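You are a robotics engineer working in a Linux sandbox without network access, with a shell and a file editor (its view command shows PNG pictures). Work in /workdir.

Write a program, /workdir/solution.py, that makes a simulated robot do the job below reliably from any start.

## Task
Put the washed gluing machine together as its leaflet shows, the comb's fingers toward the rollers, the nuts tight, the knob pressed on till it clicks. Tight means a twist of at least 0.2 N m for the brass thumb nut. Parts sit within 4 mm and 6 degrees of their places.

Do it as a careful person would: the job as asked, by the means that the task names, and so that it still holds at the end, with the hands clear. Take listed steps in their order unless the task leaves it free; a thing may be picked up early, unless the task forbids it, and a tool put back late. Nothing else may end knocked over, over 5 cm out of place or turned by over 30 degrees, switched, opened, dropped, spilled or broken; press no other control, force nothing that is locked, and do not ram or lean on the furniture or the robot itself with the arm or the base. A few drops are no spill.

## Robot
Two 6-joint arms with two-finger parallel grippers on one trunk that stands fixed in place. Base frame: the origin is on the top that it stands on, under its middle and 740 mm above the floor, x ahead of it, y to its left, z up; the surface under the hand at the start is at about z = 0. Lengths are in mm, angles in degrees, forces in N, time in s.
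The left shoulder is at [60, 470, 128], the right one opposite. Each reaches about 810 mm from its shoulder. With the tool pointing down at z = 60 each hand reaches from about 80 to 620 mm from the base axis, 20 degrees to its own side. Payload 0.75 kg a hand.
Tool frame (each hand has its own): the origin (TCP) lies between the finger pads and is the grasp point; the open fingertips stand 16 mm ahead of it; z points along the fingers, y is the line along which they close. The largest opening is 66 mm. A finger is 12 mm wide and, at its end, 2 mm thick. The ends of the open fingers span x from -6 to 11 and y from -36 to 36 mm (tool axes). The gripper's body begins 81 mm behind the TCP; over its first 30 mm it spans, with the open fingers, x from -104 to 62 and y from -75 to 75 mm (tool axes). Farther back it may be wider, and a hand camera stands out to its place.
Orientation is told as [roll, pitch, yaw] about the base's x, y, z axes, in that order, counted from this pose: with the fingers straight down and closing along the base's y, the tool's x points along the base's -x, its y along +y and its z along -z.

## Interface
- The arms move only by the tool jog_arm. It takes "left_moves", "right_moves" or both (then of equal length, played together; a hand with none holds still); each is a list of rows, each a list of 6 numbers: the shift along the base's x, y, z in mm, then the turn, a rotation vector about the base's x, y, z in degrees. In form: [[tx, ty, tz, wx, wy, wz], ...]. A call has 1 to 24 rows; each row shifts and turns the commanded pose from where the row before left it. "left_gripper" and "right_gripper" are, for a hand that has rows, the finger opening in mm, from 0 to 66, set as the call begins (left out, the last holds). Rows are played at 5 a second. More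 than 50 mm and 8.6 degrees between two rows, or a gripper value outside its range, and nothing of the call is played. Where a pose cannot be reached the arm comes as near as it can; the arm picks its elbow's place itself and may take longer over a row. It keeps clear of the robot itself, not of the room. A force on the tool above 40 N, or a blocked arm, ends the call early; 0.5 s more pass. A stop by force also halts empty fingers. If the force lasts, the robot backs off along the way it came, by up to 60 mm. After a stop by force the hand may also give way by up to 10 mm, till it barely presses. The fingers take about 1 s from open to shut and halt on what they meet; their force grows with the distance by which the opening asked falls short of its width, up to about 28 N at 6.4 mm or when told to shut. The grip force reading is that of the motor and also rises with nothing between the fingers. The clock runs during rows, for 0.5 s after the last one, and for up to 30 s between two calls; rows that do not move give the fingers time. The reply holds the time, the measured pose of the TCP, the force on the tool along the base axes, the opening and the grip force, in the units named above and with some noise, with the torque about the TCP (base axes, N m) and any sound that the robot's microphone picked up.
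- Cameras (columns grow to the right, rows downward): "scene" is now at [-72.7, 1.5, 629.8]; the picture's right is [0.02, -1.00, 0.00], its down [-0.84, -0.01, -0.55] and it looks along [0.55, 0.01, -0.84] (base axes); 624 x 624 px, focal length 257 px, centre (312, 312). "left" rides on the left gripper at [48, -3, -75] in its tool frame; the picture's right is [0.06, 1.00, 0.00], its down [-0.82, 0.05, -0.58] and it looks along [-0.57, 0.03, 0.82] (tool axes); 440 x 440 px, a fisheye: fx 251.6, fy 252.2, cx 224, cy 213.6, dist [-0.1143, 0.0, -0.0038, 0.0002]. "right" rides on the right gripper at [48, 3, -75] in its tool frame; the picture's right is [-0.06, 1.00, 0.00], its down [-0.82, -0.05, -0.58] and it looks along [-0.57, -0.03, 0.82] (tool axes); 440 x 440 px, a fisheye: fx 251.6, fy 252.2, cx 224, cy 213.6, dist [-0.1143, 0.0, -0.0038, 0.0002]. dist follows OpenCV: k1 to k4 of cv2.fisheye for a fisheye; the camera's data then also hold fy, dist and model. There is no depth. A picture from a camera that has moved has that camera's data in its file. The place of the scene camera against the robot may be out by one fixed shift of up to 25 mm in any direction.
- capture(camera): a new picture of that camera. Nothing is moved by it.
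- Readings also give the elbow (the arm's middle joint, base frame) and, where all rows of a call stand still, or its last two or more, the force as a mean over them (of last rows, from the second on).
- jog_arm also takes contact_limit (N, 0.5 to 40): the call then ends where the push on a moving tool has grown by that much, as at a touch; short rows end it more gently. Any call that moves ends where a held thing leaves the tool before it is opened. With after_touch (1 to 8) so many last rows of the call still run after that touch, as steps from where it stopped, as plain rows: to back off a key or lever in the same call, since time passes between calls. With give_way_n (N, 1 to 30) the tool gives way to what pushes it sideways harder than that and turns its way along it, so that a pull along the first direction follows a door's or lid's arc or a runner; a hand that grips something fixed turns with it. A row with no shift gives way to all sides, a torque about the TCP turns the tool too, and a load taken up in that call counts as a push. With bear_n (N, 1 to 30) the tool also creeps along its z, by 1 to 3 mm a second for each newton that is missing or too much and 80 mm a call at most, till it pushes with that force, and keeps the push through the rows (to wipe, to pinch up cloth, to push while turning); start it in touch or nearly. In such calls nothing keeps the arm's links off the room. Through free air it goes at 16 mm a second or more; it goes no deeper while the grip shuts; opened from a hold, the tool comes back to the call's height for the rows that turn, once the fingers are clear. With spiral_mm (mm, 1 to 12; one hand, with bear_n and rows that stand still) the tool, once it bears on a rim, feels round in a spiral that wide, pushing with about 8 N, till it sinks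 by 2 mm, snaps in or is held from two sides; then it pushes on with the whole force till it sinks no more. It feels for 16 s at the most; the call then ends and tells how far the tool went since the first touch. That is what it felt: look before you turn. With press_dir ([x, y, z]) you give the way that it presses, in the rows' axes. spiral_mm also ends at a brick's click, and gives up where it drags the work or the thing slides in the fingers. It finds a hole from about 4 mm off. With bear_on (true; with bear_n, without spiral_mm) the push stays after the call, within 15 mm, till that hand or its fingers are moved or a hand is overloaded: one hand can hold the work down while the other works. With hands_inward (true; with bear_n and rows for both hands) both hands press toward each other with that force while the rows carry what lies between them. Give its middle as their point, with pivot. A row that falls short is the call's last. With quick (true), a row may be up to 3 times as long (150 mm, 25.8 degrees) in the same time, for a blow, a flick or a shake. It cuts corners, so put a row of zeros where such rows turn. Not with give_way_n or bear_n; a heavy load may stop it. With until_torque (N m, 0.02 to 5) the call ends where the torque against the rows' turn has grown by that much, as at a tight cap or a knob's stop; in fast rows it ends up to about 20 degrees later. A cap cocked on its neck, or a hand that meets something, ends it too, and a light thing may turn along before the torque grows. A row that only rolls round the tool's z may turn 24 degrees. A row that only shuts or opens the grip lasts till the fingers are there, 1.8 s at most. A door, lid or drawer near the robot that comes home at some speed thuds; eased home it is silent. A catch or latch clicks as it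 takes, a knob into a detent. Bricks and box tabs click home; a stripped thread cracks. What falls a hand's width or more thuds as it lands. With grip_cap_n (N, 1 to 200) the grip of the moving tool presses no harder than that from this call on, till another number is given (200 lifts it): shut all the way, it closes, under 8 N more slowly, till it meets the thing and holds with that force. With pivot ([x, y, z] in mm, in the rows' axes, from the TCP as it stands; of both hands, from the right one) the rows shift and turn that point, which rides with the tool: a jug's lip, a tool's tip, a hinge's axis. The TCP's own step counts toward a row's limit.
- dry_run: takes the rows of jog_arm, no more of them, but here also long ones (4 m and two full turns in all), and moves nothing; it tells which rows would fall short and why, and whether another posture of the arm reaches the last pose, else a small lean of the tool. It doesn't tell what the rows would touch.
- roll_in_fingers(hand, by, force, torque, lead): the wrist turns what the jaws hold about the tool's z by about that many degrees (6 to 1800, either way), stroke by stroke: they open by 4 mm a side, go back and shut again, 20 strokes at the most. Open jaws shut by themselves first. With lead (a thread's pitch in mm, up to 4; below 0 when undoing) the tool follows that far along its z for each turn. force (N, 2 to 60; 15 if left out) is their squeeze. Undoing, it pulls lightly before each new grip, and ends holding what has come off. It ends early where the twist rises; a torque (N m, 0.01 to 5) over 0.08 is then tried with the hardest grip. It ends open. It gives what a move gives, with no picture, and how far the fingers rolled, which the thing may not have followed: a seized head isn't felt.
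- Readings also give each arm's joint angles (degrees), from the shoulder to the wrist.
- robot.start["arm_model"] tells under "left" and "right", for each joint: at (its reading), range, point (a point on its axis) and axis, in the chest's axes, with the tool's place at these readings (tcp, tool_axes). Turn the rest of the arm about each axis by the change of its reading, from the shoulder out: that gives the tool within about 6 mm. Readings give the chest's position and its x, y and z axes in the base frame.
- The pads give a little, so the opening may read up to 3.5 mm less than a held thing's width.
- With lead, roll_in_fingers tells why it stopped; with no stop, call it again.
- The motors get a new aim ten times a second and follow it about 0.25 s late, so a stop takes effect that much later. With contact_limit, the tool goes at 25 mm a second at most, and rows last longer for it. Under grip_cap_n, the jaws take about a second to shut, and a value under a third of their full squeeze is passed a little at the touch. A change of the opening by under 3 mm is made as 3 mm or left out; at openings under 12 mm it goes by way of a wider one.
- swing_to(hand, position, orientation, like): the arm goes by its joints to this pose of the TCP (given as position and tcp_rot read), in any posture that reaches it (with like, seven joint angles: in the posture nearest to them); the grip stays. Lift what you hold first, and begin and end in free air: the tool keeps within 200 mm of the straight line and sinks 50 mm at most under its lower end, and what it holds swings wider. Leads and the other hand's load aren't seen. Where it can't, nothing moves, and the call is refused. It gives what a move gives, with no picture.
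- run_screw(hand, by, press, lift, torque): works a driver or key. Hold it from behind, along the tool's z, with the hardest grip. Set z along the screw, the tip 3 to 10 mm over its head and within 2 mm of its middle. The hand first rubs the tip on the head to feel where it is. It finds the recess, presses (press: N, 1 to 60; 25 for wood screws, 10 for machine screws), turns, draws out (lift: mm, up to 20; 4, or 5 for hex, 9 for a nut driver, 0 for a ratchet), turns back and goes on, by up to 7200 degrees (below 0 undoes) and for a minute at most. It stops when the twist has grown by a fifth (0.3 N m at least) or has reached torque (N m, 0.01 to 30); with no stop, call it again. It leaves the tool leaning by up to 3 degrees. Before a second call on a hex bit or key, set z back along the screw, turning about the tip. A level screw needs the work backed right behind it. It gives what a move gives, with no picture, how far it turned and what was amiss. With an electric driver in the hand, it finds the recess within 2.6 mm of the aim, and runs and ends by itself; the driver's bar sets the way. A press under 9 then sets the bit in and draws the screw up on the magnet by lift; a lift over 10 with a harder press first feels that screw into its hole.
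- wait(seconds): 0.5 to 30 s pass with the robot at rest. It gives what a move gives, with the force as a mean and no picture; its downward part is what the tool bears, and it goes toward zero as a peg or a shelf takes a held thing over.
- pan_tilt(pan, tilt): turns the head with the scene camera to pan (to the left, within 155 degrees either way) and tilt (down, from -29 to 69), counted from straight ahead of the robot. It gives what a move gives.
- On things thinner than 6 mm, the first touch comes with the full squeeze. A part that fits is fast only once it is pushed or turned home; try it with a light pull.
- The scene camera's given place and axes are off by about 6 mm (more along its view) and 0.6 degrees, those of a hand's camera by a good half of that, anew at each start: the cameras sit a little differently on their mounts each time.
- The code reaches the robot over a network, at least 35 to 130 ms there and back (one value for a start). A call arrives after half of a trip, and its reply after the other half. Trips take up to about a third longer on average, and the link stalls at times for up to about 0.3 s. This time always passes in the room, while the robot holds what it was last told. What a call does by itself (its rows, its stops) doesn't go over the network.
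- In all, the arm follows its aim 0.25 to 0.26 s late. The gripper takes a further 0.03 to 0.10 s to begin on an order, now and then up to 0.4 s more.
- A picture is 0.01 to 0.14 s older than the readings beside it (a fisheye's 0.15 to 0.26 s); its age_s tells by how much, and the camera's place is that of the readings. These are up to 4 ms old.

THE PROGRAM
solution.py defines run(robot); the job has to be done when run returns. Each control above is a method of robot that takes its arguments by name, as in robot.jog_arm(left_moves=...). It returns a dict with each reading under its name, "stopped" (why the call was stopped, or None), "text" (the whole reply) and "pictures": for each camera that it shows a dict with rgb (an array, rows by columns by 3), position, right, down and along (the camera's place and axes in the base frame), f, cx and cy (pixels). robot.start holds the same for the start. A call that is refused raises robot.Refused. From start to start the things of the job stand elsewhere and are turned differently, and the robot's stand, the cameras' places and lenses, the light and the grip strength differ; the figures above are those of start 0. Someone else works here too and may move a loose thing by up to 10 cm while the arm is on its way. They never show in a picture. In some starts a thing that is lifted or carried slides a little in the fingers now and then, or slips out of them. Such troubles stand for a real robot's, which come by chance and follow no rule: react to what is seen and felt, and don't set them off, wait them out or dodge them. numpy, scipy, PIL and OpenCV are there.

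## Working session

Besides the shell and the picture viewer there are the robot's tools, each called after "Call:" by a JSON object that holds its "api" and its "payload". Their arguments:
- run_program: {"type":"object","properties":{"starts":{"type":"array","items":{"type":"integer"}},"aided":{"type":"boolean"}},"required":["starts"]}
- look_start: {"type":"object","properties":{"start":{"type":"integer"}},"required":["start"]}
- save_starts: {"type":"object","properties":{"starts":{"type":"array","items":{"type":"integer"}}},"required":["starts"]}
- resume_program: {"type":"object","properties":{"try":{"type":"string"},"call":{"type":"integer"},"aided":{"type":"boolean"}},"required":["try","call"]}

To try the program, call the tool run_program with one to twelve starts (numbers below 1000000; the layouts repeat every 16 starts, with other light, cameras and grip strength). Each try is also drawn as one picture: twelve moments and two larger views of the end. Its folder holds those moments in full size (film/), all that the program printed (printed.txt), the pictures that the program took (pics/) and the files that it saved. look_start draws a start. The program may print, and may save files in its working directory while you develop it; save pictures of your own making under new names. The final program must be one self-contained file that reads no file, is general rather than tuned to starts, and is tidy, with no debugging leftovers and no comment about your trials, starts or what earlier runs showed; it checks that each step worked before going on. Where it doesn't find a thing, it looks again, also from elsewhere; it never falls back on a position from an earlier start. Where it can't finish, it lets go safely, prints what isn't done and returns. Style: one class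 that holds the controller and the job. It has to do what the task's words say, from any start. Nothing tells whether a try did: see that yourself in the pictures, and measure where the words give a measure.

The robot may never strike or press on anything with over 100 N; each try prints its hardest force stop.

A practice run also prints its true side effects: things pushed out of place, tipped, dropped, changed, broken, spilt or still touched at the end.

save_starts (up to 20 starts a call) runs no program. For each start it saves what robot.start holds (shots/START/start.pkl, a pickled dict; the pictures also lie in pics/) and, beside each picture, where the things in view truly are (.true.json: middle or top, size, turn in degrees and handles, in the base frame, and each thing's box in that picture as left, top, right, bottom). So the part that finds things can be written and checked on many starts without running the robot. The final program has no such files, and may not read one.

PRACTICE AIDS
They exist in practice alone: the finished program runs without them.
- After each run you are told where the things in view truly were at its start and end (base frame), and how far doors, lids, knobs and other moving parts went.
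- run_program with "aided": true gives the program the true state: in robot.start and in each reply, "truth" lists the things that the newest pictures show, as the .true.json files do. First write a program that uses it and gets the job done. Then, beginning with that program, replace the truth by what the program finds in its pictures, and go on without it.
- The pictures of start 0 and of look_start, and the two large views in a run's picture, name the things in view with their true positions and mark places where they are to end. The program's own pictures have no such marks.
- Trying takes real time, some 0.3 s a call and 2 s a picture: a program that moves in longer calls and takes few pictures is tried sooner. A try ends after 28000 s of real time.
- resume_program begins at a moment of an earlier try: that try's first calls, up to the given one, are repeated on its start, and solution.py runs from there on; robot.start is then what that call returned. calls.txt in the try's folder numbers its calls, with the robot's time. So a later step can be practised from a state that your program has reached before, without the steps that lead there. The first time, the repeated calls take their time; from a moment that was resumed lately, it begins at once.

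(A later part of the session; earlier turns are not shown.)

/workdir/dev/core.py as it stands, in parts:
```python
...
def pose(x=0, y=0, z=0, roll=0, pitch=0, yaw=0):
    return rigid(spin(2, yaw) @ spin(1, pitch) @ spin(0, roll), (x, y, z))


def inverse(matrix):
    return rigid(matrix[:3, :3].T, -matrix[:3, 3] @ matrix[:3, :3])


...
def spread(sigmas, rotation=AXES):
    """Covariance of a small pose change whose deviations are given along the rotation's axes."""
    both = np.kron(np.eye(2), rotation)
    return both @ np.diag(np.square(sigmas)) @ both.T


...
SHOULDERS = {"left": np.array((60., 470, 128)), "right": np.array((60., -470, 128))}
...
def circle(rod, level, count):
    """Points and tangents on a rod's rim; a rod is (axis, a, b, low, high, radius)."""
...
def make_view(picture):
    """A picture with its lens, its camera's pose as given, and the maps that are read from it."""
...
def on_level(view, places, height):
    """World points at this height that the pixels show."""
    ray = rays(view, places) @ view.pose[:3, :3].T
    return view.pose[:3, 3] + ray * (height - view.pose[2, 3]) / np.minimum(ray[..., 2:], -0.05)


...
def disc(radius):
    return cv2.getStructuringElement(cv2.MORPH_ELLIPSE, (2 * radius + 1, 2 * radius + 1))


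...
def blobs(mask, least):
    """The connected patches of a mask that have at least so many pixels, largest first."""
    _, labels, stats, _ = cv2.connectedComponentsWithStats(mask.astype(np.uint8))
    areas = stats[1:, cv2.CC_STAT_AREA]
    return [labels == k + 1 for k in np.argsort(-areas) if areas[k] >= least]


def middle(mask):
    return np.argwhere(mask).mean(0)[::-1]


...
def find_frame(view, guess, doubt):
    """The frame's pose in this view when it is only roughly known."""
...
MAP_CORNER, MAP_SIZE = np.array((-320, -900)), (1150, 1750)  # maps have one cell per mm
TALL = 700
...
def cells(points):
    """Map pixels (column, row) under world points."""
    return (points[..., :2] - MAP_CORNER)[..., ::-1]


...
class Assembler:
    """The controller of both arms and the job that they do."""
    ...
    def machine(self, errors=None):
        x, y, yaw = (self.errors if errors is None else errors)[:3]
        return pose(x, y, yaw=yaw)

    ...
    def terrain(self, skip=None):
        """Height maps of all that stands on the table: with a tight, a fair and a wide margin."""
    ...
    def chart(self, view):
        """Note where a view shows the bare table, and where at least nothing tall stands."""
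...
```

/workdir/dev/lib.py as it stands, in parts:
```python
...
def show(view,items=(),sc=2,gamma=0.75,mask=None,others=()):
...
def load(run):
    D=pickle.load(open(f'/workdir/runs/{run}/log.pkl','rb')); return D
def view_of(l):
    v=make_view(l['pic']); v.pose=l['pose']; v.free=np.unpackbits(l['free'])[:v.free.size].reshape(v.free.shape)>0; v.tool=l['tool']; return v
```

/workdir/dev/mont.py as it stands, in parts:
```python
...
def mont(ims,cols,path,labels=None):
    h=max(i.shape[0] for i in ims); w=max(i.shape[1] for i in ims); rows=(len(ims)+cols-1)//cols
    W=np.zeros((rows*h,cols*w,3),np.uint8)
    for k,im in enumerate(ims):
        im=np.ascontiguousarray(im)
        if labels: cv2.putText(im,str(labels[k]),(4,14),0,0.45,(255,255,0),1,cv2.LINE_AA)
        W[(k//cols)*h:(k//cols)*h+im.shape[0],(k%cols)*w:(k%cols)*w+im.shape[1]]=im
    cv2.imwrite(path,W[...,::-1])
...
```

```bash
cd /workdir && cat src/30_vision.py
```

```text
# ---------------------------------------------------------------------------------- pictures

MARGIN = 48  # the widest search in a picture, in pixels


def make_view(picture):
    """A picture with its lens, its camera's pose as given, and the maps that are read from it."""
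    rgb = np.asarray(picture["rgb"], np.float32)
    u, _, v = np.linalg.svd(np.array([picture[k] for k in ("right", "down", "along")], float).T)
    view = Record(pose=rigid(u @ v, picture["position"]), bend=picture.get("dist"), rgb=rgb,
                  focal=np.array((picture["f"], picture.get("fy", picture["f"]))),
                  centre=np.array((picture["cx"], picture["cy"])) - 0.5,
                  image=cv2.GaussianBlur(16 * np.sqrt(rgb + 6), (0, 0), 0.6))
    view.free = np.zeros(rgb.shape[:2], bool)
    view.free[3:-3, 3:-3] = True
    if view.bend is not None:
        rows, columns = np.indices(view.free.shape)
        view.free &= np.hypot(columns - view.centre[0], rows - view.centre[1]) < 231
    paint(view)
    return view


def paint(view):
    """Judge each pixel's colour against that of the green mat, and map the edges by direction."""
    rgb = cv2.GaussianBlur(view.rgb, (0, 0), 0.7) + 12
    red, green, blue = rgb.transpose(2, 0, 1)
    mat = view.free & (red < 0.92 * green) & (blue < 1.03 * green) & (green > 60) & (green < 255)
    colour = np.median(rgb[mat], 0) if mat.sum() > 500 else np.array((130, 160, 135))
    logs = np.log(np.minimum(rgb * colour[1] / colour, 267))
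    view.red, view.blue = logs[..., 0] - logs[..., 1], logs[..., 2] - logs[..., 1]
    view.bright = logs[..., 1] - math.log(colour[1])
    view.grey = math.log(colour[1] / colour[0])  # how red a grey thing is beside the mat
    view.burnt = rgb.min(2) > 250
    view.bare = (red < green - 10) & (view.red < 0.5 * view.grey) & (view.blue > -0.15) & (view.bright > -0.9)
    view.crimson = (red > green + 22) & (np.abs(blue - green) < 0.12 * green + 0.1 * (red - green))
    soft = cv2.GaussianBlur(view.image, (0, 0), 0.8)
    right, down = (cv2.Sobel(soft, cv2.CV_32F, *order, scale=1 / 8) for order in ((1, 0), (0, 1)))
    steps = np.array([norm(right * math.cos(t) + down * math.sin(t)) for t in np.arange(8) * np.pi / 8])
    steps = np.maximum(steps - np.roll(steps, 4, 0), 0)
    view.edges = steps / (steps + 6)


def pixels(view, points):
    """Where points in camera axes show."""
    if view.bend is None:
        return points[..., :2] / np.maximum(points[..., 2:], 1) * view.focal + view.centre
    radius = norm(points[..., :2]) + 1e-9
    angle = np.minimum(np.arctan2(radius, points[..., 2]), 1.45)
    bent = angle * np.polyval((*view.bend[::-1], 1), angle * angle)
    return points[..., :2] * (bent / radius)[..., None] * view.focal + view.centre


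def project(view, points):
    return pixels(view, carry(inverse(view.pose), points))


def rays(view, places):
    """Unit directions, in camera axes, in which pixels look."""
    flat = (np.asarray(places, float) - view.centre) / view.focal
    bent = norm(flat) + 1e-9
    angle = np.arctan(bent)
    for _ in range(0 if view.bend is None else 12):
        angle = np.minimum(bent / np.polyval((*view.bend[::-1], 1), angle * angle), 1.45)
    return np.concatenate((flat * (np.sin(angle) / bent)[..., None], np.cos(angle)[..., None]), -1)


def on_level(view, places, height):
    """World points at this height that the pixels show."""
    ray = rays(view, places) @ view.pose[:3, :3].T
    return view.pose[:3, 3] + ray * (height - view.pose[2, 3]) / np.minimum(ray[..., 2:], -0.05)


def sample(mask, places):
    """A picture-sized map at these pixels; zero outside the picture."""
    spots = np.rint(places).astype(int)
    within = ((spots >= 0) & (spots < mask.shape[::-1])).all(-1)
    return mask[spots[..., 1] * within, spots[..., 0] * within] * within


def fill(size, polygons, grow=0):
    mask = np.zeros(size, np.uint8)
    for polygon in polygons:
        cv2.fillConvexPoly(mask, cv2.convexHull(np.rint(polygon * 8).astype(np.int32)), 1, shift=3)
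    return cv2.dilate(mask, disc(grow)) > 0


def disc(radius):
    return cv2.getStructuringElement(cv2.MORPH_ELLIPSE, (2 * radius + 1, 2 * radius + 1))


def silhouette(view, shape, place, grow=0):
    seen = inverse(view.pose) @ place
    return fill(view.free.shape, [pixels(view, carry(seen, piece)) for piece in shape.pieces], grow)


def finger_mask(view, mount, gap):
    levels = (TIP[2], 5, -10, -25, -36, -44, -52, -62, -81)
    pieces = [np.vstack((finger_section(a, gap), finger_section(b, gap))) * (1, side, 1)
              for side in SIDES for a, b in zip(levels, levels[1:])]
    pieces += [np.array(list(itertools.product((-30, 10), (y, y + 20), (-81, -90))))
               for y in range(-80, 80, 20)]
    return fill(view.free.shape, [pixels(view, carry(inverse(mount), p)) for p in pieces], 2)


def edge_peaks(view, points, tangents, reach):
    """Search across model edges (camera axes) for steps in colour.

    Gives the steps' offsets in pixels and their signed sizes, how each offset changes when its
    point moves, and the edge's pixels per mm.
    """
    places = pixels(view, points)
    slopes = np.stack([pixels(view, points + 0.05 * axis) - places for axis in AXES], 2) / 0.05
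    along = np.einsum("nij,nj->ni", slopes, tangents)
    scale = norm(along) + 1e-9
    along /= scale[:, None]
    normal = np.c_[-along[:, 1], along[:, 0]]
    offsets = np.arange(-reach - 1, reach + 1.01, 0.5)
    spots = places[:, None] + offsets[:, None] * normal[:, None]
    profile = sum(cv2.remap(view.image, (spots + k * along[:, None]).astype(np.float32), None,
                            cv2.INTER_CUBIC, borderMode=cv2.BORDER_REPLICATE) for k in (-1, 0, 1)) / 3
    change = profile[:, 2:] - profile[:, :-2]
    size = norm(change)
    before, here, after = size[:, :-2], size[:, 1:-1], size[:, 2:]
    peak = (here > before) & (here >= after)
    found = offsets[2:-2] + 0.25 * (before - after) / np.minimum(before - 2 * here + after, -1e-6)
    return (found * peak, here * peak * np.sign(change.sum(2))[:, 1:-1],
            np.einsum("ni,nij->nj", normal, slopes), scale)


def solve_edges(found, strength, slopes, weight, stiffness, offset, reach):
    """The small pose change that lays edges on nearby steps, and what the steps tell about it."""
    step = np.zeros(6)
    for width in np.geomspace(0.6 * reach, max(0.2 * reach, 0.6), 6):
        share = strength * np.exp(-0.5 * ((found - (slopes @ step)[:, None]) / width) ** 2)
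        total = share.sum(1)
        trust = weight * total / (total + 0.15) / max(width, 1) ** 2
        information = slopes.T @ (slopes * trust[:, None])
        pull = slopes.T @ (trust * (share * found).sum(1) / (total + 1e-9))
        step = np.linalg.solve(information + stiffness, pull - stiffness @ offset)
    hits = (strength * np.exp(-0.5 * ((found - (slopes @ step)[:, None]) / 0.8) ** 2)).max(1)
    return step, information, hits


def in_sight(view, shape, place, others=()):
    """World points and tangents of those edges of a shape that the picture should show."""
    eye = carry(inverse(place), view.pose[:3, 3])
    points, tangents = outline(shape, eye)
    keep = sample(view.free, project(view, carry(place, points)))
    keep &= norm(np.cross(tangents, unit(points - eye))) > 0.25
    keep[keep] = ~hidden(shape, eye, points[keep])
    points, tangents = carry(place, points[keep]), tangents[keep] @ place[:3, :3].T
    for other, where in others:
        back = inverse(where)
        keep = ~hidden(other, carry(back, view.pose[:3, 3]), carry(back, points), 0)
        points, tangents = points[keep], tangents[keep]
    return points, tangents


def fit_edges(view, shape, guess, doubt, others=(), reaches=(6, 4, 2.5), start=None):
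    """Refine a shape's world pose, given with this covariance, on the edges in the picture."""
    fit = Record(pose=guess if start is None else start, score=0, length=0)
    stiffness, turn = np.linalg.inv(doubt), view.pose[:3, :3]
    for reach in reaches:
        points, tangents = in_sight(view, shape, fit.pose, others)
        if len(points) < 8:
            return Record(pose=guess, score=0, length=0)
        found, size, slopes, scale = edge_peaks(
            view, carry(inverse(view.pose), points), tangents @ turn, reach)
        slopes = slopes @ turn.T
        slopes = np.c_[slopes, np.radians(np.cross(points - fit.pose[:3, 3], slopes))]
        weight = np.minimum(scale * shape.step / 2.5, 1)
        step, fit.information, hits = solve_edges(
            found, size ** 2 / (size ** 2 + 64), slopes, weight / 2, stiffness,
            between(guess, fit.pose), reach)
        fit.pose, fit.length = moved(fit.pose, step), weight.sum()
        fit.score = hits @ weight / fit.length
    return fit


def fit_fingers(view, mount, gap):
    """The camera's true pose in the tool, from the outline of the open, empty fingers."""
    corners = ((8.67, 0, 15.2), (-0.96, 0, 15.2), (-20.4, 5.4, -38), (8.67, 2.1, 15.2), (16.9, 20.2, -26))
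    a, b, c, d, e = np.array(corners) + (0, gap / 2, 0)
    points, tangents = map(np.vstack, zip(line(a, b, 1.2), line(b, c, 2), line(e, d, 1.6)))
    points = np.vstack((points, points * (1, -1, 1)))
    tangents = np.vstack((tangents, tangents * (-1, 1, -1)))
    stiffness, tool = np.linalg.inv(spread((5, 5, 5, 0.1, 0.1, 0.1))), inverse(mount)
    for reach in (24, 14, 8, 4, 2.5):
        seen = carry(tool, points)
        found, size, slopes, _ = edge_peaks(view, seen, tangents @ tool[:3, :3].T, reach)
        size = np.maximum(size, 0)
        step, _, hits = solve_edges(
            found, size ** 2 / (size ** 2 + 225), np.c_[slopes, np.radians(np.cross(seen, slopes))],
            1, stiffness, between(np.eye(4), tool @ mount), reach)
        tool = twist(step) @ tool
    return inverse(tool), hits.mean()


def blobs(mask, least):
    """The connected patches of a mask that have at least so many pixels, largest first."""
    _, labels, stats, _ = cv2.connectedComponentsWithStats(mask.astype(np.uint8))
    areas = stats[1:, cv2.CC_STAT_AREA]
    return [labels == k + 1 for k in np.argsort(-areas) if areas[k] >= least]


def middle(mask):
    return np.argwhere(mask).mean(0)[::-1]


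def edge_match(view, shape, place, radius, others=()):
    """How well a shape's edges lie on the picture's, for each shift of up to so many pixels."""
    points, tangents = in_sight(view, shape, place, others)
    places = project(view, points)
    along = project(view, points + 0.1 * tangents) - places
    direction = np.rint(np.arctan2(along[:, 0], -along[:, 1]) * 8 / np.pi).astype(int) % 8
    if getattr(view, "padded", None) is None:
        view.padded = np.pad((view.edges - 0.25) * view.free, ((0, 0), (MARGIN, MARGIN), (MARGIN, MARGIN)))
    windows = np.lib.stride_tricks.sliding_window_view(view.padded, (2 * radius + 1,) * 2, (1, 2))
    columns, rows = np.rint(places).astype(int).T + MARGIN - radius
    weight = np.float32(np.minimum(norm(along) * 10 * shape.step, 2.5))
    return np.tensordot(weight, windows[direction, rows, columns], 1)


def best_shift(scores):
    row, column = np.unravel_index(scores.argmax(), scores.shape)
    return np.array((column, row)) - len(scores) // 2, scores[row, column]


def shifted(view, place, shift, level=False):
    """A pose moved so that it shows these pixels further on: round the camera, or on its level."""
    spot = project(view, place[:3, 3])
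    if level:
        return rigid(place[:3, :3], on_level(view, spot + shift, place[2, 3]))
    turn = np.degrees(np.cross(rays(view, spot), rays(view, spot + shift)))
    return view.pose @ twist(np.r_[0, 0, 0, turn]) @ inverse(view.pose) @ place


def find_frame(view, guess, doubt):
    """The frame's pose in this view when it is only roughly known."""
    starts = []
    for yaw, height in itertools.product(range(-9, 10, 3), (0, -12, 12)):
        start = lifted(guess @ pose(yaw=yaw), height)
        shift, score = best_shift(edge_match(view, FRAME, start, 45))
        starts.append((score, shifted(view, start, shift)))
    starts.sort(key=lambda pair: -pair[0])
    return max((fit_edges(view, FRAME, guess, doubt, (), (9, 6, 4, 2.5), start) for _, start in starts[:6]),
               key=lambda fit: fit.score)
```

```bash
cd /workdir && cat src/50_control.py; cat dev/harness.py dev/lib.py dev/e_survey.py dev/build.sh
```

```text
# ---------------------------------------------------------------------------------- the table

MAP_CORNER, MAP_SIZE = np.array((-320, -900)), (1150, 1750)  # maps have one cell per mm
TALL = 700
PARKED = {"left": pose(350, 440, 280) @ DOWN, "right": pose(340, -400, 280) @ DOWN}


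def cells(points):
    """Map pixels (column, row) under world points."""
    return (points[..., :2] - MAP_CORNER)[..., ::-1]


def below(heights, points):
    rows, columns = np.clip(points[..., :2] - MAP_CORNER + 0.5, 0, np.subtract(MAP_SIZE, 1)).astype(int).T
    return heights[rows, columns].T


def stamp(heights, shape, place):
    """Raise a height map to the top of a shape."""
    for piece in shape.pieces:
        points = carry(place, piece)
        low = np.maximum(cells(points).min(0).astype(int) - 1, 0)
        high = cells(points).max(0).astype(int) + 3
        patch = heights[low[1]:high[1], low[0]:high[0]]
        if patch.size:
            mask = fill(patch.shape, [cells(points) - low])
            patch[mask] = np.maximum(patch[mask], points[:, 2].max())


class Assembler:
    """The controller of both arms and the job that they do."""

    class Setback(Exception):
        """A step did not go as planned and has to be taken up again."""

    def __init__(self, robot):
        self.robot, self.reading = robot, robot.start
        self.arms = [Record(hand=hand, span=slice(3 + 18 * k, 21 + 18 * k), held=None, grasp=None,
                            heading=np.zeros(6), trim=np.zeros(6), parked=False)
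                     for k, hand in enumerate(("right", "left"))]
        # What is unknown: the frame's x, y and yaw, then for each arm its joints' offsets, their
        # give under weight and its camera's place.
        self.errors = np.zeros(39)
        self.doubt = np.diag(np.square(np.r_[25, 25, 3, np.tile(
            (1, 1, 1, 3, 3, 3.5, 0, .3, .3, .4, .4, 0, .5, .5, .9, .3, .3, .3), 2)]))
        self.things = []
        self.seen, self.bare, self.pale, self.wood = np.zeros((4, *MAP_SIZE), bool)
        for arm in self.arms:
            arm.aim = self.motors(arm)
            arm.given = inverse(forward(arm.hand, arm.aim)) @ make_view(robot.start["pictures"][arm.hand]).pose

    # ------------------------------------------------------------------ where the arms are

    def motors(self, arm):
        read = self.reading
        return joints(arm.hand, pose(*read[arm.hand + "_position"], *read[arm.hand + "_tcp_rot"]) @ DOWN)

    def angles(self, arm):
        return flexed(self.motors(arm), self.errors[arm.span]) + arm.trim

    def tool(self, arm):
        return forward(arm.hand, self.angles(arm))

    def gap(self, arm):
        return self.reading[arm.hand + "_finger_gap"]

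    def machine(self, errors=None):
        x, y, yaw = (self.errors if errors is None else errors)[:3]
        return pose(x, y, yaw=yaw)

    # ------------------------------------------------------------------ moving

    def play(self, arm, aims, gap=None, **options):
        """Send the arm's motors through these joint aims, one to a row."""
        tools = [forward(arm.hand, aim) for aim in (arm.aim, *aims)]
        rows = [between(a, b).tolist() for a, b in zip(tools, tools[1:])]
        if gap is not None:
            options[arm.hand + "_gripper"] = float(np.clip(gap, 0, 66))
        arm.parked = False
        for first in range(0, len(rows), 24):
            self.reading = self.robot.jog_arm(**{arm.hand + "_moves": rows[first:first + 24]}, **options)
            arm.aim = aims[:first + 24][-1]
            if self.reading["stopped"]:
                self.anchor(arm)
                raise self.Setback(f"the {arm.hand} arm stopped: {self.reading['stopped']}")

    def anchor(self, arm):
        """After a stop the robot takes the measured pose for its command."""
        arm.aim, arm.heading = self.motors(arm), np.zeros(6)

    def follow(self, arm, path, pace=30, rest=1, **options):
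        """Move through true joint angles at a pace in mm to a row, allowing for the friction."""
        path = np.array([self.angles(arm), *path])
        dense = np.vstack([np.linspace(a, b, 12) for a, b in zip(path, path[1:])])
        tools = [forward(arm.hand, q) for q in dense]
        steps = np.array([between(a, b) for a, b in zip(tools, tools[1:])])
        effort = np.maximum(norm(steps[:, :3]) / pace, norm(steps[:, 3:]) / 6.5)
        effort = np.r_[0, np.cumsum(np.maximum(effort, np.abs(np.diff(dense, axis=0)).max(1) / 9))]
        count = int(effort[-1]) + 1 + 2 * (effort[-1] > 1.5)
        speed = np.minimum(np.minimum(np.arange(count), np.arange(count)[::-1]) / 3 + 1 / 3, 1)
        aims, extreme, bias = [], path[0], arm.aim - path[0] - FRICTION * arm.heading
        for done in np.cumsum(speed) / speed.sum() * effort[-1]:
            q = np.array([np.interp(done, effort, column) for column in dense.T])
            going = ((q - extreme) * arm.heading > 0) | (np.abs(q - extreme) > 0.08)
            arm.heading = np.where(going, np.sign(q - extreme), arm.heading)
            extreme = np.where(going, q, extreme)
            aims.append(q + bias + FRICTION * arm.heading)
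        self.play(arm, aims + aims[-1:] * rest, **options)

    def glide(self, arm, goal, pace=12, **options):
        """Move the tool along a straight line."""
        start = self.tool(arm)
        step = between(start, goal)
        shares = np.linspace(0, 1, int(norm(step[:3]) / 15) + 2)[1:]
        self.follow(arm, [joints(arm.hand, moved(start, step * share)) for share in shares], pace, **options)

    def settle(self, arm, goal, within=1.2, tries=5):
        """Bring the tool to a pose in small steps, as soft joints stop short of it."""
        for _ in range(tries):
            miss = between(self.tool(arm), goal)
            if norm(miss[:3]) < within and norm(miss[3:]) < 1.2:
                break
            self.follow(arm, [joints(arm.hand, goal)], rest=0)

    def fingers(self, arm, gap, **options):
        self.play(arm, [arm.aim] * 2, gap, **options)

    # ------------------------------------------------------------------ keeping clear

    def terrain(self, skip=None):
        """Height maps of all that stands on the table: with a tight, a fair and a wide margin."""
        known = np.zeros(MAP_SIZE, np.float32)
        stamp(known, FRAME, self.machine())
        for thing in self.things:
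            stamp(known, thing.kind.shape, thing.pose)
        near = cv2.dilate(np.uint8(known > 0), disc(7)) > 0
        own = np.zeros(MAP_SIZE, np.uint8)
        for foot, radius in [(shoulder, 135) for shoulder in SHOULDERS.values()] + [(np.zeros(2), 70)]:
            cv2.circle(own, cells(foot).astype(int), radius, 1, -1)
        own[:-MAP_CORNER[0] + 40, -MAP_CORNER[1] - 520:-MAP_CORNER[1] + 520] = 1
        unknown = cv2.morphologyEx(np.uint8(self.pale & ~self.bare | ~self.seen), cv2.MORPH_CLOSE, np.ones((61, 61)))
        unknown[self.bare | near | (own > 0)] = 0
        unknown = cv2.morphologyEx(unknown, cv2.MORPH_OPEN, np.ones((41, 41)))
        labels = cv2.connectedComponents(unknown)[1]
        tall = np.isin(labels, np.r_[labels[-1], labels[:, 0], labels[:, -1]]) & (unknown > 0)
        clutter = cv2.morphologyEx(np.uint8(self.wood & ~self.bare & ~near), cv2.MORPH_OPEN, np.ones((7, 7)))
        heights = np.float32(np.where(tall, TALL, 14.0 * clutter))
        stamp(heights, FRAME, self.machine())
        for thing in self.things:
            if thing is not skip:
                stamp(heights, thing.kind.shape, thing.pose)
        tight, fair, wide = (cv2.dilate(heights, disc(margin)) for margin in (2, 6, 12))
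        walls = cv2.dilate(np.uint8(tall), np.ones((81, 81))) * np.float32(TALL)
        return Record(tight=tight, fair=fair, wide=wide, walls=walls)

    def body(self, arm, gap=None):
        """Points of the gripper and of what it holds, in tool axes."""
        points = hand_points(self.gap(arm) if gap is None else gap)
        if arm.held:
            points = np.vstack((points, carry(arm.grasp, arm.held.kind.cloud)))
        return points

    def room(self, hand, q, points, heights, terrain):
        """How far these points of the tool are above the heights; nothing if the arm is not free."""
        elbow, wrist, tool = limbs(hand, q)
        corner = SHOULDERS[hand] + 300 * (spin(2, q[0]) @ spin(1, q[1] - 11.3))[:, 2]
        links = np.vstack((corner, np.linspace(elbow, wrist, 5)))
        if not in_range(q) or (links[:, 2] < below(terrain.walls, links)).any():
            return -TALL
        points = carry(tool, points)
        return (points[:, 2] - below(heights, points)).min()

    def travel(self, arm, goal, gap=None, alone=True):
        """Take the tool through free air to a pose, over whatever lies in between."""
        def raised(q, height, radius):
            tool = forward(arm.hand, q)
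            tool = lifted(tool, max(height - tool[2, 3], 0))
            *out, up = tool[:3, 3] - HAND * tool[:3, 2] - SHOULDERS[arm.hand]
            radius = min(radius, math.sqrt(max(598 ** 2 - up ** 2, 1)))
            tool[:2, 3] -= np.array(out) * max(1 - radius / norm(out), 0)
            return np.clip(joints(arm.hand, tool), JOINT_RANGE[0] + 0.1, JOINT_RANGE[1] - 0.1)

        def least_room(path):
            rooms = []
            for a, b in zip(path, path[1:]):
                rooms += [self.room(arm.hand, q, points, terrain.wide, terrain)
                          for q in np.linspace(a, b, int(np.abs(b - a).max() / 1.5) + 2)]
            return min(rooms)

        for other in self.arms:
            if alone and other is not arm:
                self.park(other)
        terrain, arm.trim = self.terrain(), np.zeros(6)
        points = np.vstack([self.body(arm, g) for g in {self.gap(arm), self.gap(arm) if gap is None else gap}])
        start, end = self.angles(arm), joints(arm.hand, goal)
        best = -np.inf, None
        for radius, height in itertools.product((600, 460, 370), (0, 100, 160, 200, 260)):
            path = [raised(q, height, r) for q, r in ((start, 600), (start, radius), (end, radius), (end, 600))]
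            best = max(best, (least_room(path), path), key=lambda pair: pair[0])
            if best[0] > 18:
                break
        if best[0] < 0:
            raise self.Setback(f"no free way for the {arm.hand} arm")
        self.follow(arm, [*best[1], end], 24 if arm.held else 34, rest=2, gap=gap)

    def park(self, arm):
        if not arm.parked:
            self.travel(arm, PARKED[arm.hand], alone=False)
            arm.parked = True

    # ------------------------------------------------------------------ looking

    def camera(self, arm, errors, motors):
        mount = arm.mount @ twist(errors[arm.span][12:])
        return forward(arm.hand, flexed(motors, errors[arm.span])) @ mount

    def look(self, arm, lost=False):
        """A hand camera's view.  Where the frame shows in it, it also teaches the calibration."""
        view = make_view(self.robot.capture(camera=arm.hand)["pictures"][arm.hand])
        motors = joints(arm.hand, view.pose @ inverse(arm.given))
        view.pose = self.camera(arm, self.errors, motors)
        mount = arm.mount @ twist(self.errors[arm.span][12:])
        view.free &= ~finger_mask(view, mount, self.gap(arm))
        view.hand = arm.hand
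        view.motors = motors
        others = [(thing.kind.shape, thing.pose) for thing in self.things]
        if arm.held:
            others.append((arm.held.kind.shape, view.pose @ inverse(mount) @ arm.grasp))

        def apparent(errors):
            return view.pose @ inverse(self.camera(arm, errors, motors)) @ self.machine(errors)

        machine = self.machine()
        slopes = np.zeros((6, len(self.errors)))
        for k in np.r_[0:3, arm.span]:
            slopes[:, k] = between(machine, apparent(self.errors + 0.01 * np.eye(len(self.errors))[k])) / 0.01
        jitter = slopes[:, arm.span][:, 12:] * (0.5, 0.5, 0.5, 0.12, 0.12, 0.12)
        doubt = slopes @ self.doubt @ slopes.T + jitter @ jitter.T
        fit = fit_edges(view, FRAME, machine, doubt, others, (9, 6, 4, 2.5))
        if lost and fit.score < 0.6:
            fit = find_frame(view, machine, doubt)
        view.fit = fit
        view.sees_frame = fit.length > 60 and fit.score > 0.45
        if view.sees_frame:
            gain = self.doubt @ slopes.T @ np.linalg.inv(doubt)
            left = np.linalg.inv(fit.information / 2 + np.linalg.inv(doubt))
            self.errors = self.errors + gain @ between(machine, fit.pose)
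            self.doubt = self.doubt - gain @ (doubt - left) @ gain.T
            view.pose = self.machine() @ inverse(fit.pose) @ view.pose
        view.tool = view.pose @ inverse(arm.mount @ twist(self.errors[arm.span][12:]))
        arm.trim = joints(arm.hand, view.tool) - flexed(motors, self.errors[arm.span])
        return view

    def look_at(self, arm, point, distance, yaw=0, pitch=0, lost=False):
        """View a point from about this distance, with the hand turned as nearly so as can be."""
        terrain, points = self.terrain(), self.body(arm, 66)
        sight = arm.mount[:3, 3] + distance * spin(1, -13)[:, 2]
        out = point - SHOULDERS[arm.hand]
        lean = np.r_[unit(out[:2]) @ spin(2, -90)[:2, :2].T, 0]
        for tilt, turn in sorted(itertools.product((0, 12, 24, 36, 48, -12), range(-180, 180, 30)),
                                 key=lambda pair: abs(pair[0]) + abs(pair[1]) / 3):
            tool = twist(np.r_[0, 0, 0, lean * tilt]) @ pose(pitch=pitch, yaw=yaw + turn) @ DOWN
            tool[:3, 3] = point - tool[:3, :3] @ sight
            if self.room(arm.hand, joints(arm.hand, tool), points, terrain.wide, terrain) > 25:
                self.travel(arm, tool, 66)
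                return self.look(arm, lost)
        return None

    def chart(self, view):
        """Note where a view shows the bare table, and where at least nothing tall stands."""
        rows, columns = np.indices(np.array(MAP_SIZE) // 2) * 2 + 0.5
        points = np.stack((rows + MAP_CORNER[0], columns + MAP_CORNER[1], 0 * rows), -1)
        places = project(view, points)
        close = norm(points - view.pose[:3, 3]) < 2.2 * view.pose[2, 3]
        green = np.any([view.free & False] + blobs(view.free & view.bare, 400), 0)
        pale = ~view.bare & (view.red < 0.45) & (view.bright > -0.6)
        for known, mask in ((self.seen, view.free), (self.bare, green), (self.pale, pale & view.free),
                            (self.wood, ~view.bare & ~pale & view.free)):
            known |= np.kron(sample(mask, places) & close, np.ones((2, 2), bool))

    def get_bearings(self):
        """Find the frame and the free table, and calibrate both arms on the frame."""
        view = make_view(self.robot.start["pictures"]["scene"])
        red = blobs(cv2.dilate(np.uint8(view.crimson), disc(2)), 500)[0]
        fit = find_frame(view, pose(*on_level(view, middle(red), 25)[:2]), spread((20, 20, 20, 1.5, 1.5, 6)))
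        self.errors[:2] = fit.pose[:2, 3]
        view.pose = self.machine() @ inverse(fit.pose) @ view.pose
        self.chart(view)
        for arm in self.arms:
            view = make_view(self.robot.start["pictures"][arm.hand])
            arm.mount, _ = fit_fingers(view, arm.given, self.gap(arm))
        for arm in self.arms:
            side = 1 if arm.hand == "left" else -1
            for k, (distance, yaw, pitch, y) in enumerate(
                    ((320, 0, 0, 30), (300, -70, -15, 20), (250, 30, 0, 80), (330, -60, -35, 0))):
                view = self.look_at(arm, carry(self.machine(), np.array((0, side * y, 20))), distance,
                                    side * yaw, pitch, lost=True)
                if view:
                    self.chart(view)

# ======================= dev harness =======================
import pickle, time, os, sys
np.set_printoptions(precision=2,suppress=True,linewidth=170,floatmode='fixed')
class Dev(Assembler):
    def __init__(s,robot):
        s.log=[]; s.tag=''; s.t0=time.process_time()
        class R:
            start=robot.start; n=0
            def __getattr__(r,name):
                f=getattr(robot,name)
                def g(**kw):
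                    out=f(**kw); r.n+=1
                    if name=='capture': s.pic=out['pictures'][kw['camera']]
                    return out
                return g
        super().__init__(R())
    def say(s,*a): print(f'[{s.robot.n} {s.reading["time_s"]:.0f}s cpu{time.process_time()-s.t0:.0f}]',*a,flush=True)
    def look(s,arm,*a,**k):
        v=super().look(arm,*a,**k)
        s.log.append(dict(pic=s.pic,pose=v.pose,free=np.packbits(v.free),hand=arm.hand,tool=v.tool,gap=s.gap(arm),motors=v.motors,machine=s.machine(),tag=s.tag,n=s.robot.n,
            things=[(t.kind.name,t.pose.copy()) for t in s.things],held=(arm.held.kind.name,arm.grasp.copy()) if arm.held else None,fit=(v.fit.score,v.fit.length)))
        if s.verbose: s.say('look',len(s.log)-1,arm.hand,'frame %.2f %d'%(v.fit.score,v.fit.length),'trim',arm.trim)
        return v
    verbose=False
    def save(s): pickle.dump(dict(log=s.log,errors=s.errors,doubt=s.doubt,bare=np.packbits(s.bare),pale=np.packbits(s.pale),seen=np.packbits(s.seen)),open('log.pkl','wb'))
"""dev: load the sources as one module namespace"""
import glob, sys, pickle, types
def source(): return ''.join(open(f).read() for f in sorted(glob.glob('/workdir/src/[0-9]*.py')))
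open('/workdir/dev/core.py','w').write(source())
sys.path.insert(0,'/workdir/dev')
from core import *
from mont import mont
np.set_printoptions(precision=2,suppress=True,linewidth=170,floatmode='fixed')
def show(view,items=(),sc=2,gamma=0.75,mask=None,others=()):
    rgb=view.rgb.copy()
    if mask is not None: rgb[~mask]=rgb[~mask]*0.6+np.array([0,0,70])
    im=cv2.resize((255*(rgb/255.)**gamma).clip(0,255).astype(np.uint8),None,fx=sc,fy=sc,interpolation=cv2.INTER_CUBIC)
    items=list(items)
    for k,(sh,T) in enumerate(items):
        P,_=in_sight(view,sh,T,items[:k]+items[k+1:]+list(others))
        for u,v in ((project(view,P)+.5)*sc-.5).round().astype(int):
            if 0<=v<im.shape[0]-1 and 0<=u<im.shape[1]-1: im[v:v+1+(sc>2.4),u:u+1+(sc>2.4)]=[(0,255,255),(0,0,255),(255,0,255),(255,0,0)][k%4]
    return im
def read_pose(r,h): 
    return pose(*r[h+'_position'],*r[h+'_tcp_rot'])@DOWN
def load(run):
    D=pickle.load(open(f'/workdir/runs/{run}/log.pkl','rb')); return D
def view_of(l):
    v=make_view(l['pic']); v.pose=l['pose']; v.free=np.unpackbits(l['free'])[:v.free.size].reshape(v.free.shape)>0; v.tool=l['tool']; return v
def run(robot):
    a=Dev(robot)
    try:
        a.get_bearings()
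        R,L=a.arms
        for arm,p in ((L,(130,200)),(L,(310,260)),(L,(480,220)),(R,(140,-330)),(R,(130,-60)),(R,(310,-220)),(R,(490,-110)),(R,(500,-400)),(R,(320,-420))):
            a.tag=str(p); v=a.look_at(arm,np.array((*p,0.)),300)
            if v: a.chart(v)
            else: a.say('no view',p)
            if p==(480,220):
                f=a.machine()[:2,3]
                for q,y in (((f[0]+160,f[1]+280),0),((f[0]+160,f[1]+280),-90)):
                    a.tag='comb'; a.look_at(arm,np.array((*q,10.)),220,y)
        a.say(a.errors[:3],' '.join('%.2f'%l['fit'][0] for l in a.log))
    finally: a.save()
#!/bin/bash
# build.sh exp.py : solution.py = sources + dev harness + experiment ; no argument: the final program
cd /workdir
if [ -z "$1" ]; then cat src/[0-9]*.py > solution.py; else cat src/[0-9]*.py dev/harness.py dev/$1 > solution.py; fi
python -c "import ast;ast.parse(open('solution.py').read())"; wc -l solution.py
```

View /workdir/start0/pics/000_scene.png

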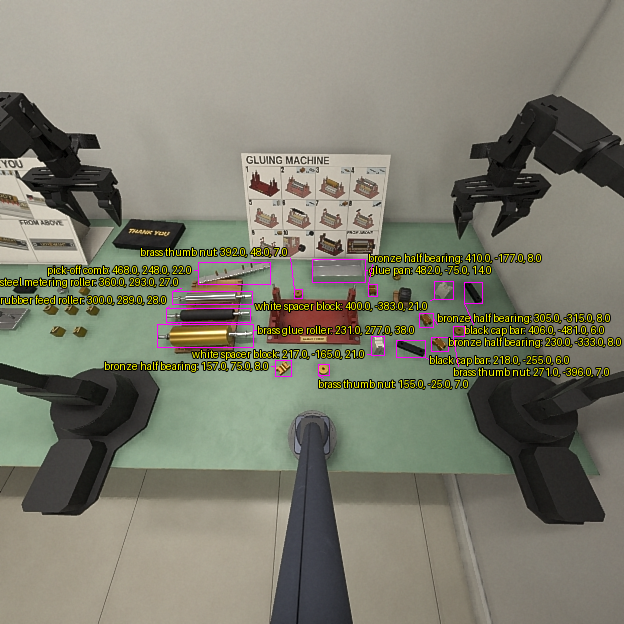

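```bash
cd /workdir && ls runs | tr '\n' ' '; ls dev; cat dev/mont.py; for s in 2 8 6 9 12 13 14 5; do echo == $s; tail -n 4 runs/010_start$s/printed.txt | cut -c1-200; done; cat shots/0/pics/*scene*.true.json | head -c 2500
```

```text
002_start0 003_start13 003_start4 004_start4 005_start4 006_start0 007_start3 007_start6 008_start0 008_start4 009_start10 009_start3 010_start0 010_start10 010_start12 010_start13 010_start14 010_start2 010_start3 010_start5 010_start6 010_start7 010_start8 010_start9 __pycache__
ba.py
bot.py
build.sh
cam.py
core.py
e_survey.py
eng.py
fit_finger.py
fit_frame.py
fit_kin.py
fit_parts.py
fit_parts2.py
fit_parts3.py
frame4.pkl
harness.py
init_frame.py
kin.py
lib.py
mont.py
t1.py
t2.py
t3.py
views4.pkl
import sys,pickle,numpy as np,cv2
def mont(ims,cols,path,labels=None):
    h=max(i.shape[0] for i in ims); w=max(i.shape[1] for i in ims); rows=(len(ims)+cols-1)//cols
    W=np.zeros((rows*h,cols*w,3),np.uint8)
    for k,im in enumerate(ims):
        im=np.ascontiguousarray(im)
        if labels: cv2.putText(im,str(labels[k]),(4,14),0,0.45,(255,255,0),1,cv2.LINE_AA)
        W[(k//cols)*h:(k//cols)*h+im.shape[0],(k%cols)*w:(k%cols)*w+im.shape[1]]=im
    cv2.imwrite(path,W[...,::-1])
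if __name__=='__main__':
    L=pickle.load(open(sys.argv[1],'rb')); idx=eval(sys.argv[2]); sc=float(sys.argv[3]); cols=int(sys.argv[4])
    ims=[cv2.resize(L[i]['pic']['rgb'],(int(440*sc),)*2,interpolation=cv2.INTER_CUBIC if sc>1 else cv2.INTER_AREA) for i in idx]
    mont(ims,cols,'/tmp/a.png',[f"{i} {L[i]['cam'][0]} {L[i]['tag']}" for i in idx])
== 2
    ~~~~~~~~~~~^^^^^^^^^^^^^^^^^^^^^^^^^^^^^^^^^^^^
  File "solution.py", line 722, in travel
    raise self.Setback(f"no free way for the {arm.hand} arm")
<run_path>.Assembler.Setback: no free way for the right arm
== 8
    ~~~~~~~~~~~^^^^^^^^^^^^^^^^^^^^^^^^^^^^^^^^^^^^
  File "solution.py", line 722, in travel
    raise self.Setback(f"no free way for the {arm.hand} arm")
<run_path>.Assembler.Setback: no free way for the left arm
== 6
    ~~~~~~~~~~~^^^^^^^^^^^^^^^
  File "solution.py", line 722, in travel
    raise self.Setback(f"no free way for the {arm.hand} arm")
<run_path>.Assembler.Setback: no free way for the right arm
== 9
    ~~~~~~~~~~~^^^^^^^^^^^^^^^
  File "solution.py", line 722, in travel
    raise self.Setback(f"no free way for the {arm.hand} arm")
<run_path>.Assembler.Setback: no free way for the right arm
== 12
    ~~~~~~~~~~~^^^^^^^^^^^^^^^
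  File "solution.py", line 722, in travel
    raise self.Setback(f"no free way for the {arm.hand} arm")
<run_path>.Assembler.Setback: no free way for the right arm
== 13
    ~~~~~~~~~~~^^^^^^^^^^^^^^^
  File "solution.py", line 722, in travel
    raise self.Setback(f"no free way for the {arm.hand} arm")
<run_path>.Assembler.Setback: no free way for the right arm
== 14
    ~~~~~~~~~~~^^^^^^^^^^^^^^^
  File "solution.py", line 722, in travel
    raise self.Setback(f"no free way for the {arm.hand} arm")
<run_path>.Assembler.Setback: no free way for the right arm
== 5
[28 62s cpu7] no view (140, -330)
[39 84s cpu10] [305.52 -53.09  -0.31] 0.67 0.69 0.65 0.67 0.67 0.63 0.71 0.64 0.67 0.72 0.76 0.79 0.63 0.64 0.68 0.78 0.81 0.83
{"time_s": 0.0, "things": [{"name": "glue pan", "centre": [482.0, -75.0, 14.0], "size": [160.0, 68.0, 28.0], "yaw": 92.0, "tilt": 0, "foot_top_z": [0.0, 28.0], "box": [312, 259, 365, 282]}, {"name": "bronze half bearing", "centre": [157.0, 75.0, 8.0], "size": [19.0, 32.0, 16.0], "yaw": 44.0, "tilt": 0, "foot_top_z": [0.0, 16.0], "box": [275, 360, 291, 376]}, {"name": "white spacer block", "centre": [400.0, -383.0, 21.0], "size": [19.0, 32.0, 42.0], "yaw": -49.0, "tilt": 0, "foot_top_z": [0.0, 42.0], "box": [434, 281, 453, 299]}, {"name": "bronze half bearing", "centre": [230.0, -333.0, 8.0], "size": [19.0, 32.0, 16.0], "yaw": -56.0, "tilt": 180, "foot_top_z": [0.0, 16.0], "box": [431, 337, 448, 351]}, {"name": "black cap bar", "centre": [218.0, -255.0, 6.0], "size": [18.0, 70.0, 12.0], "yaw": -24.0, "tilt": 0, "foot_top_z": [0.0, 12.0], "box": [396, 340, 425, 357]}, {"name": "bronze half bearing", "centre": [410.0, -177.0, 8.0], "size": [19.0, 32.0, 16.0], "yaw": -88.0, "tilt": 0, "foot_top_z": [0.0, 16.0], "box": [368, 284, 377, 296]}, {"name": "white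 spacer block", "centre": [217.0, -165.0, 21.0], "size": [19.0, 32.0, 42.0], "yaw": 94.0, "tilt": 0, "foot_top_z": [0.0, 42.0], "box": [371, 336, 384, 355]}, {"name": "bronze half bearing", "centre": [305.0, -315.0, 8.0], "size": [19.0, 32.0, 16.0], "yaw": -69.0, "tilt": 180, "foot_top_z": [0.0, 16.0], "box": [419, 313, 433, 327]}, {"name": "black cap bar", "centre": [406.0, -481.0, 6.0], "size": [18.0, 70.0, 12.0], "yaw": 100.0, "tilt": 0, "foot_top_z": [0.0, 12.0], "box": [464, 282, 482, 303]}, {"name": "brass glue roller", "centre": [231.0, 277.0, 38.0], "size": [52.0, 52.0, 240.0], "yaw": -177.0, "tilt": 90, "foot_top_z": [11.0, 65.0], "box": [157, 324, 253, 347]}, {"name": "rubber feed roller", "centre": [300.0, 289.0, 28.0], "size": [32.0, 32.0, 224.0], "yaw": -177.0, "tilt": 90, "foot_top_z": [11.0, 45.0], "box": [166, 308, 250, 322]}, {"name": "steel metering roller", "centre": [360.0, 293.0, 27.0], "size": [30.0, 30.0, 224.0], "yaw": -177.0, "tilt": 90, "foot_top_z": [11.0, 43.0], "box": [172, 291, 252, 304]}, {"name": "pick-off comb", "centre": [468.0, 248.0, 22.0], "size": [222.0, 31.0, 22.0], "yaw": 113.0, "tilt": 90, "foot_top_z": [-1.0, 44.0], "box": [198, 262, 270, 284]}, {"name": "brass thumb nut", "centre": [271.0, -396.0, 7.0], "size": [26.0, 26.0, 13.0], "yaw": 132.0, "tilt": 0, "foot_top_z": [0.0, 13.0], "box": [453, 326, 464, 336]}, {"name": "brass thumb nut", "centre": [392.0, 48.0, 7.0]
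```

```bash
cd /workdir/dev && cat > t_way.py <<'EOF'
from lib import *
import core
def offline(run,S,upto=None):
    D=load(run); st=pickle.load(open(f'/workdir/shots/{S}/start.pkl','rb'))
    class R: start=st
    a=Assembler(R())
    view = make_view(st["pictures"]["scene"])
    red = blobs(cv2.dilate(np.uint8(view.crimson), disc(2)), 500)[0]
    fit = find_frame(view, pose(*on_level(view, middle(red), 25)[:2]), spread((20, 20, 20, 1.5, 1.5, 6)))
    a.errors[:2] = fit.pose[:2, 3]
    view.pose = a.machine() @ inverse(fit.pose) @ view.pose
    a.chart(view)
    a.errors=D['errors']
    for l in D['log'][:upto]: a.chart(view_of(l))
    return a,D
if __name__=='__main__':
    ims=[]
    for S in (2,8,6,9,12,13):
        a,D=offline(f'010_start{S}',S); t=a.terrain()
        im=np.zeros((*MAP_SIZE,3),np.uint8); im[a.seen]=60; im[a.bare]=(0,110,0); im[(t.tight>0)]=(200,160,0); im[t.walls>0]=(120,0,0); im[t.tight>=TALL]=(255,0,0)
        for s in SHOULDERS.values(): cv2.circle(im,cells(s).astype(int),12,(255,255,255),-1)
        ims.append(cv2.resize(im[::-1,::-1],None,fx=.3,fy=.3,interpolation=cv2.INTER_AREA))
        print(S,len(D['log']),D['log'][-1]['tag'] if D['log'] else '', D['log'][-1]['motors'] if D['log'] else '')
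    mont(ims,2,'/tmp/a.png',[2,8,6,9,12,13])
EOF
python t_way.py
```

```text
2 4  [ 54.30 -18.16 116.76  10.52  47.44  -2.51]
8 0  
6 13 comb [-23.51  30.06  67.31  -3.84  85.12  66.54]
9 14 (140, -330) [ 66.01 -10.49 103.10   2.30  99.71 100.07]
12 17 (490, -110) [ 41.78   3.23 106.54  -1.27  34.31  45.12]
13 14 (140, -330) [-16.60 -60.41 128.83  24.61 102.70 172.48]
```

View /tmp/a.png

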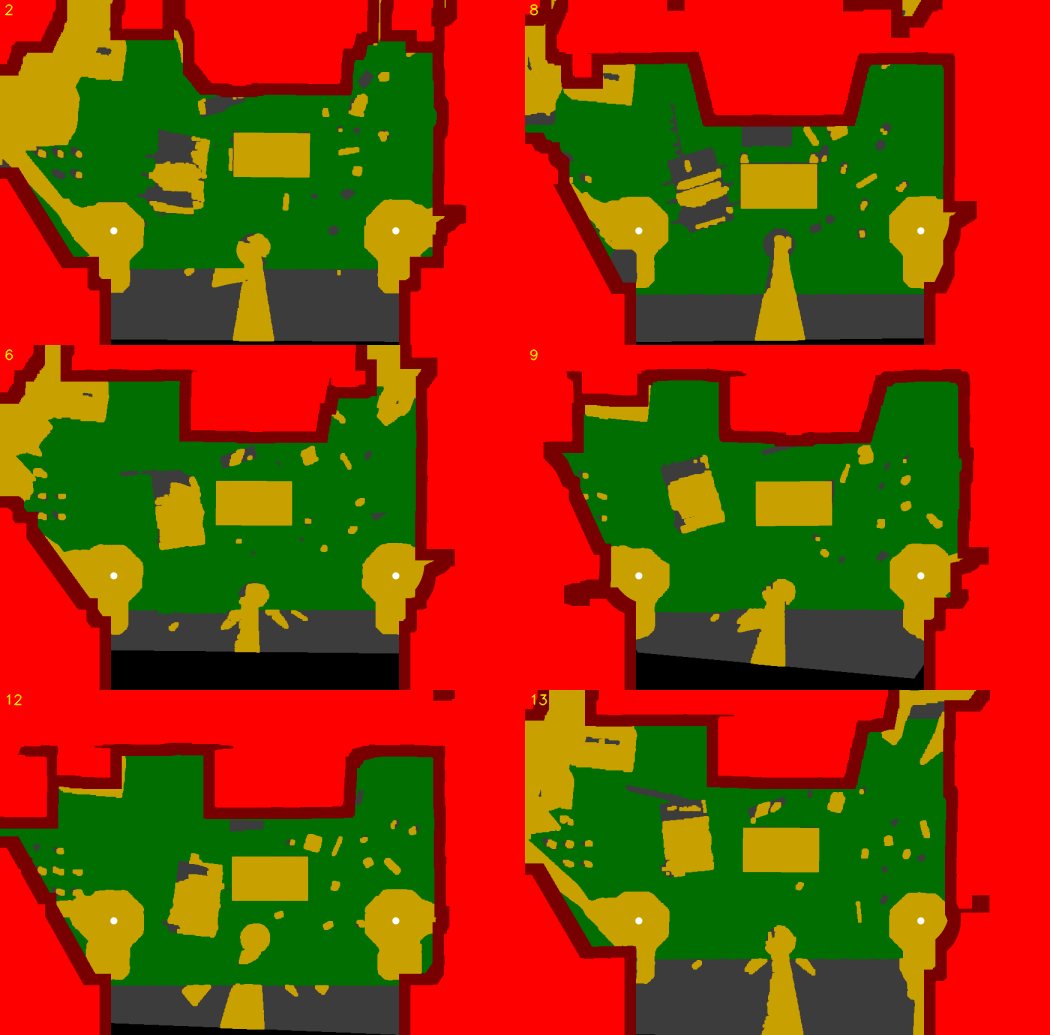

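```bash
cd /workdir/dev && cat > t_pics.py <<'EOF'
from lib import *
ims=[];lab=[]
for S in (0,3,5,6,7,9,10,12,13,14):
    D=load(f'010_start{S}')
    ls=[l for l in D['log'] if l['tag']=='comb']
    if ls:
        v=view_of(ls[0]); ims.append(show(v,(),1)[:330]); lab.append(S)
mont(ims,4,'/tmp/a.png',lab)
EOF
python t_pics.py
```

```text
(no output)
```

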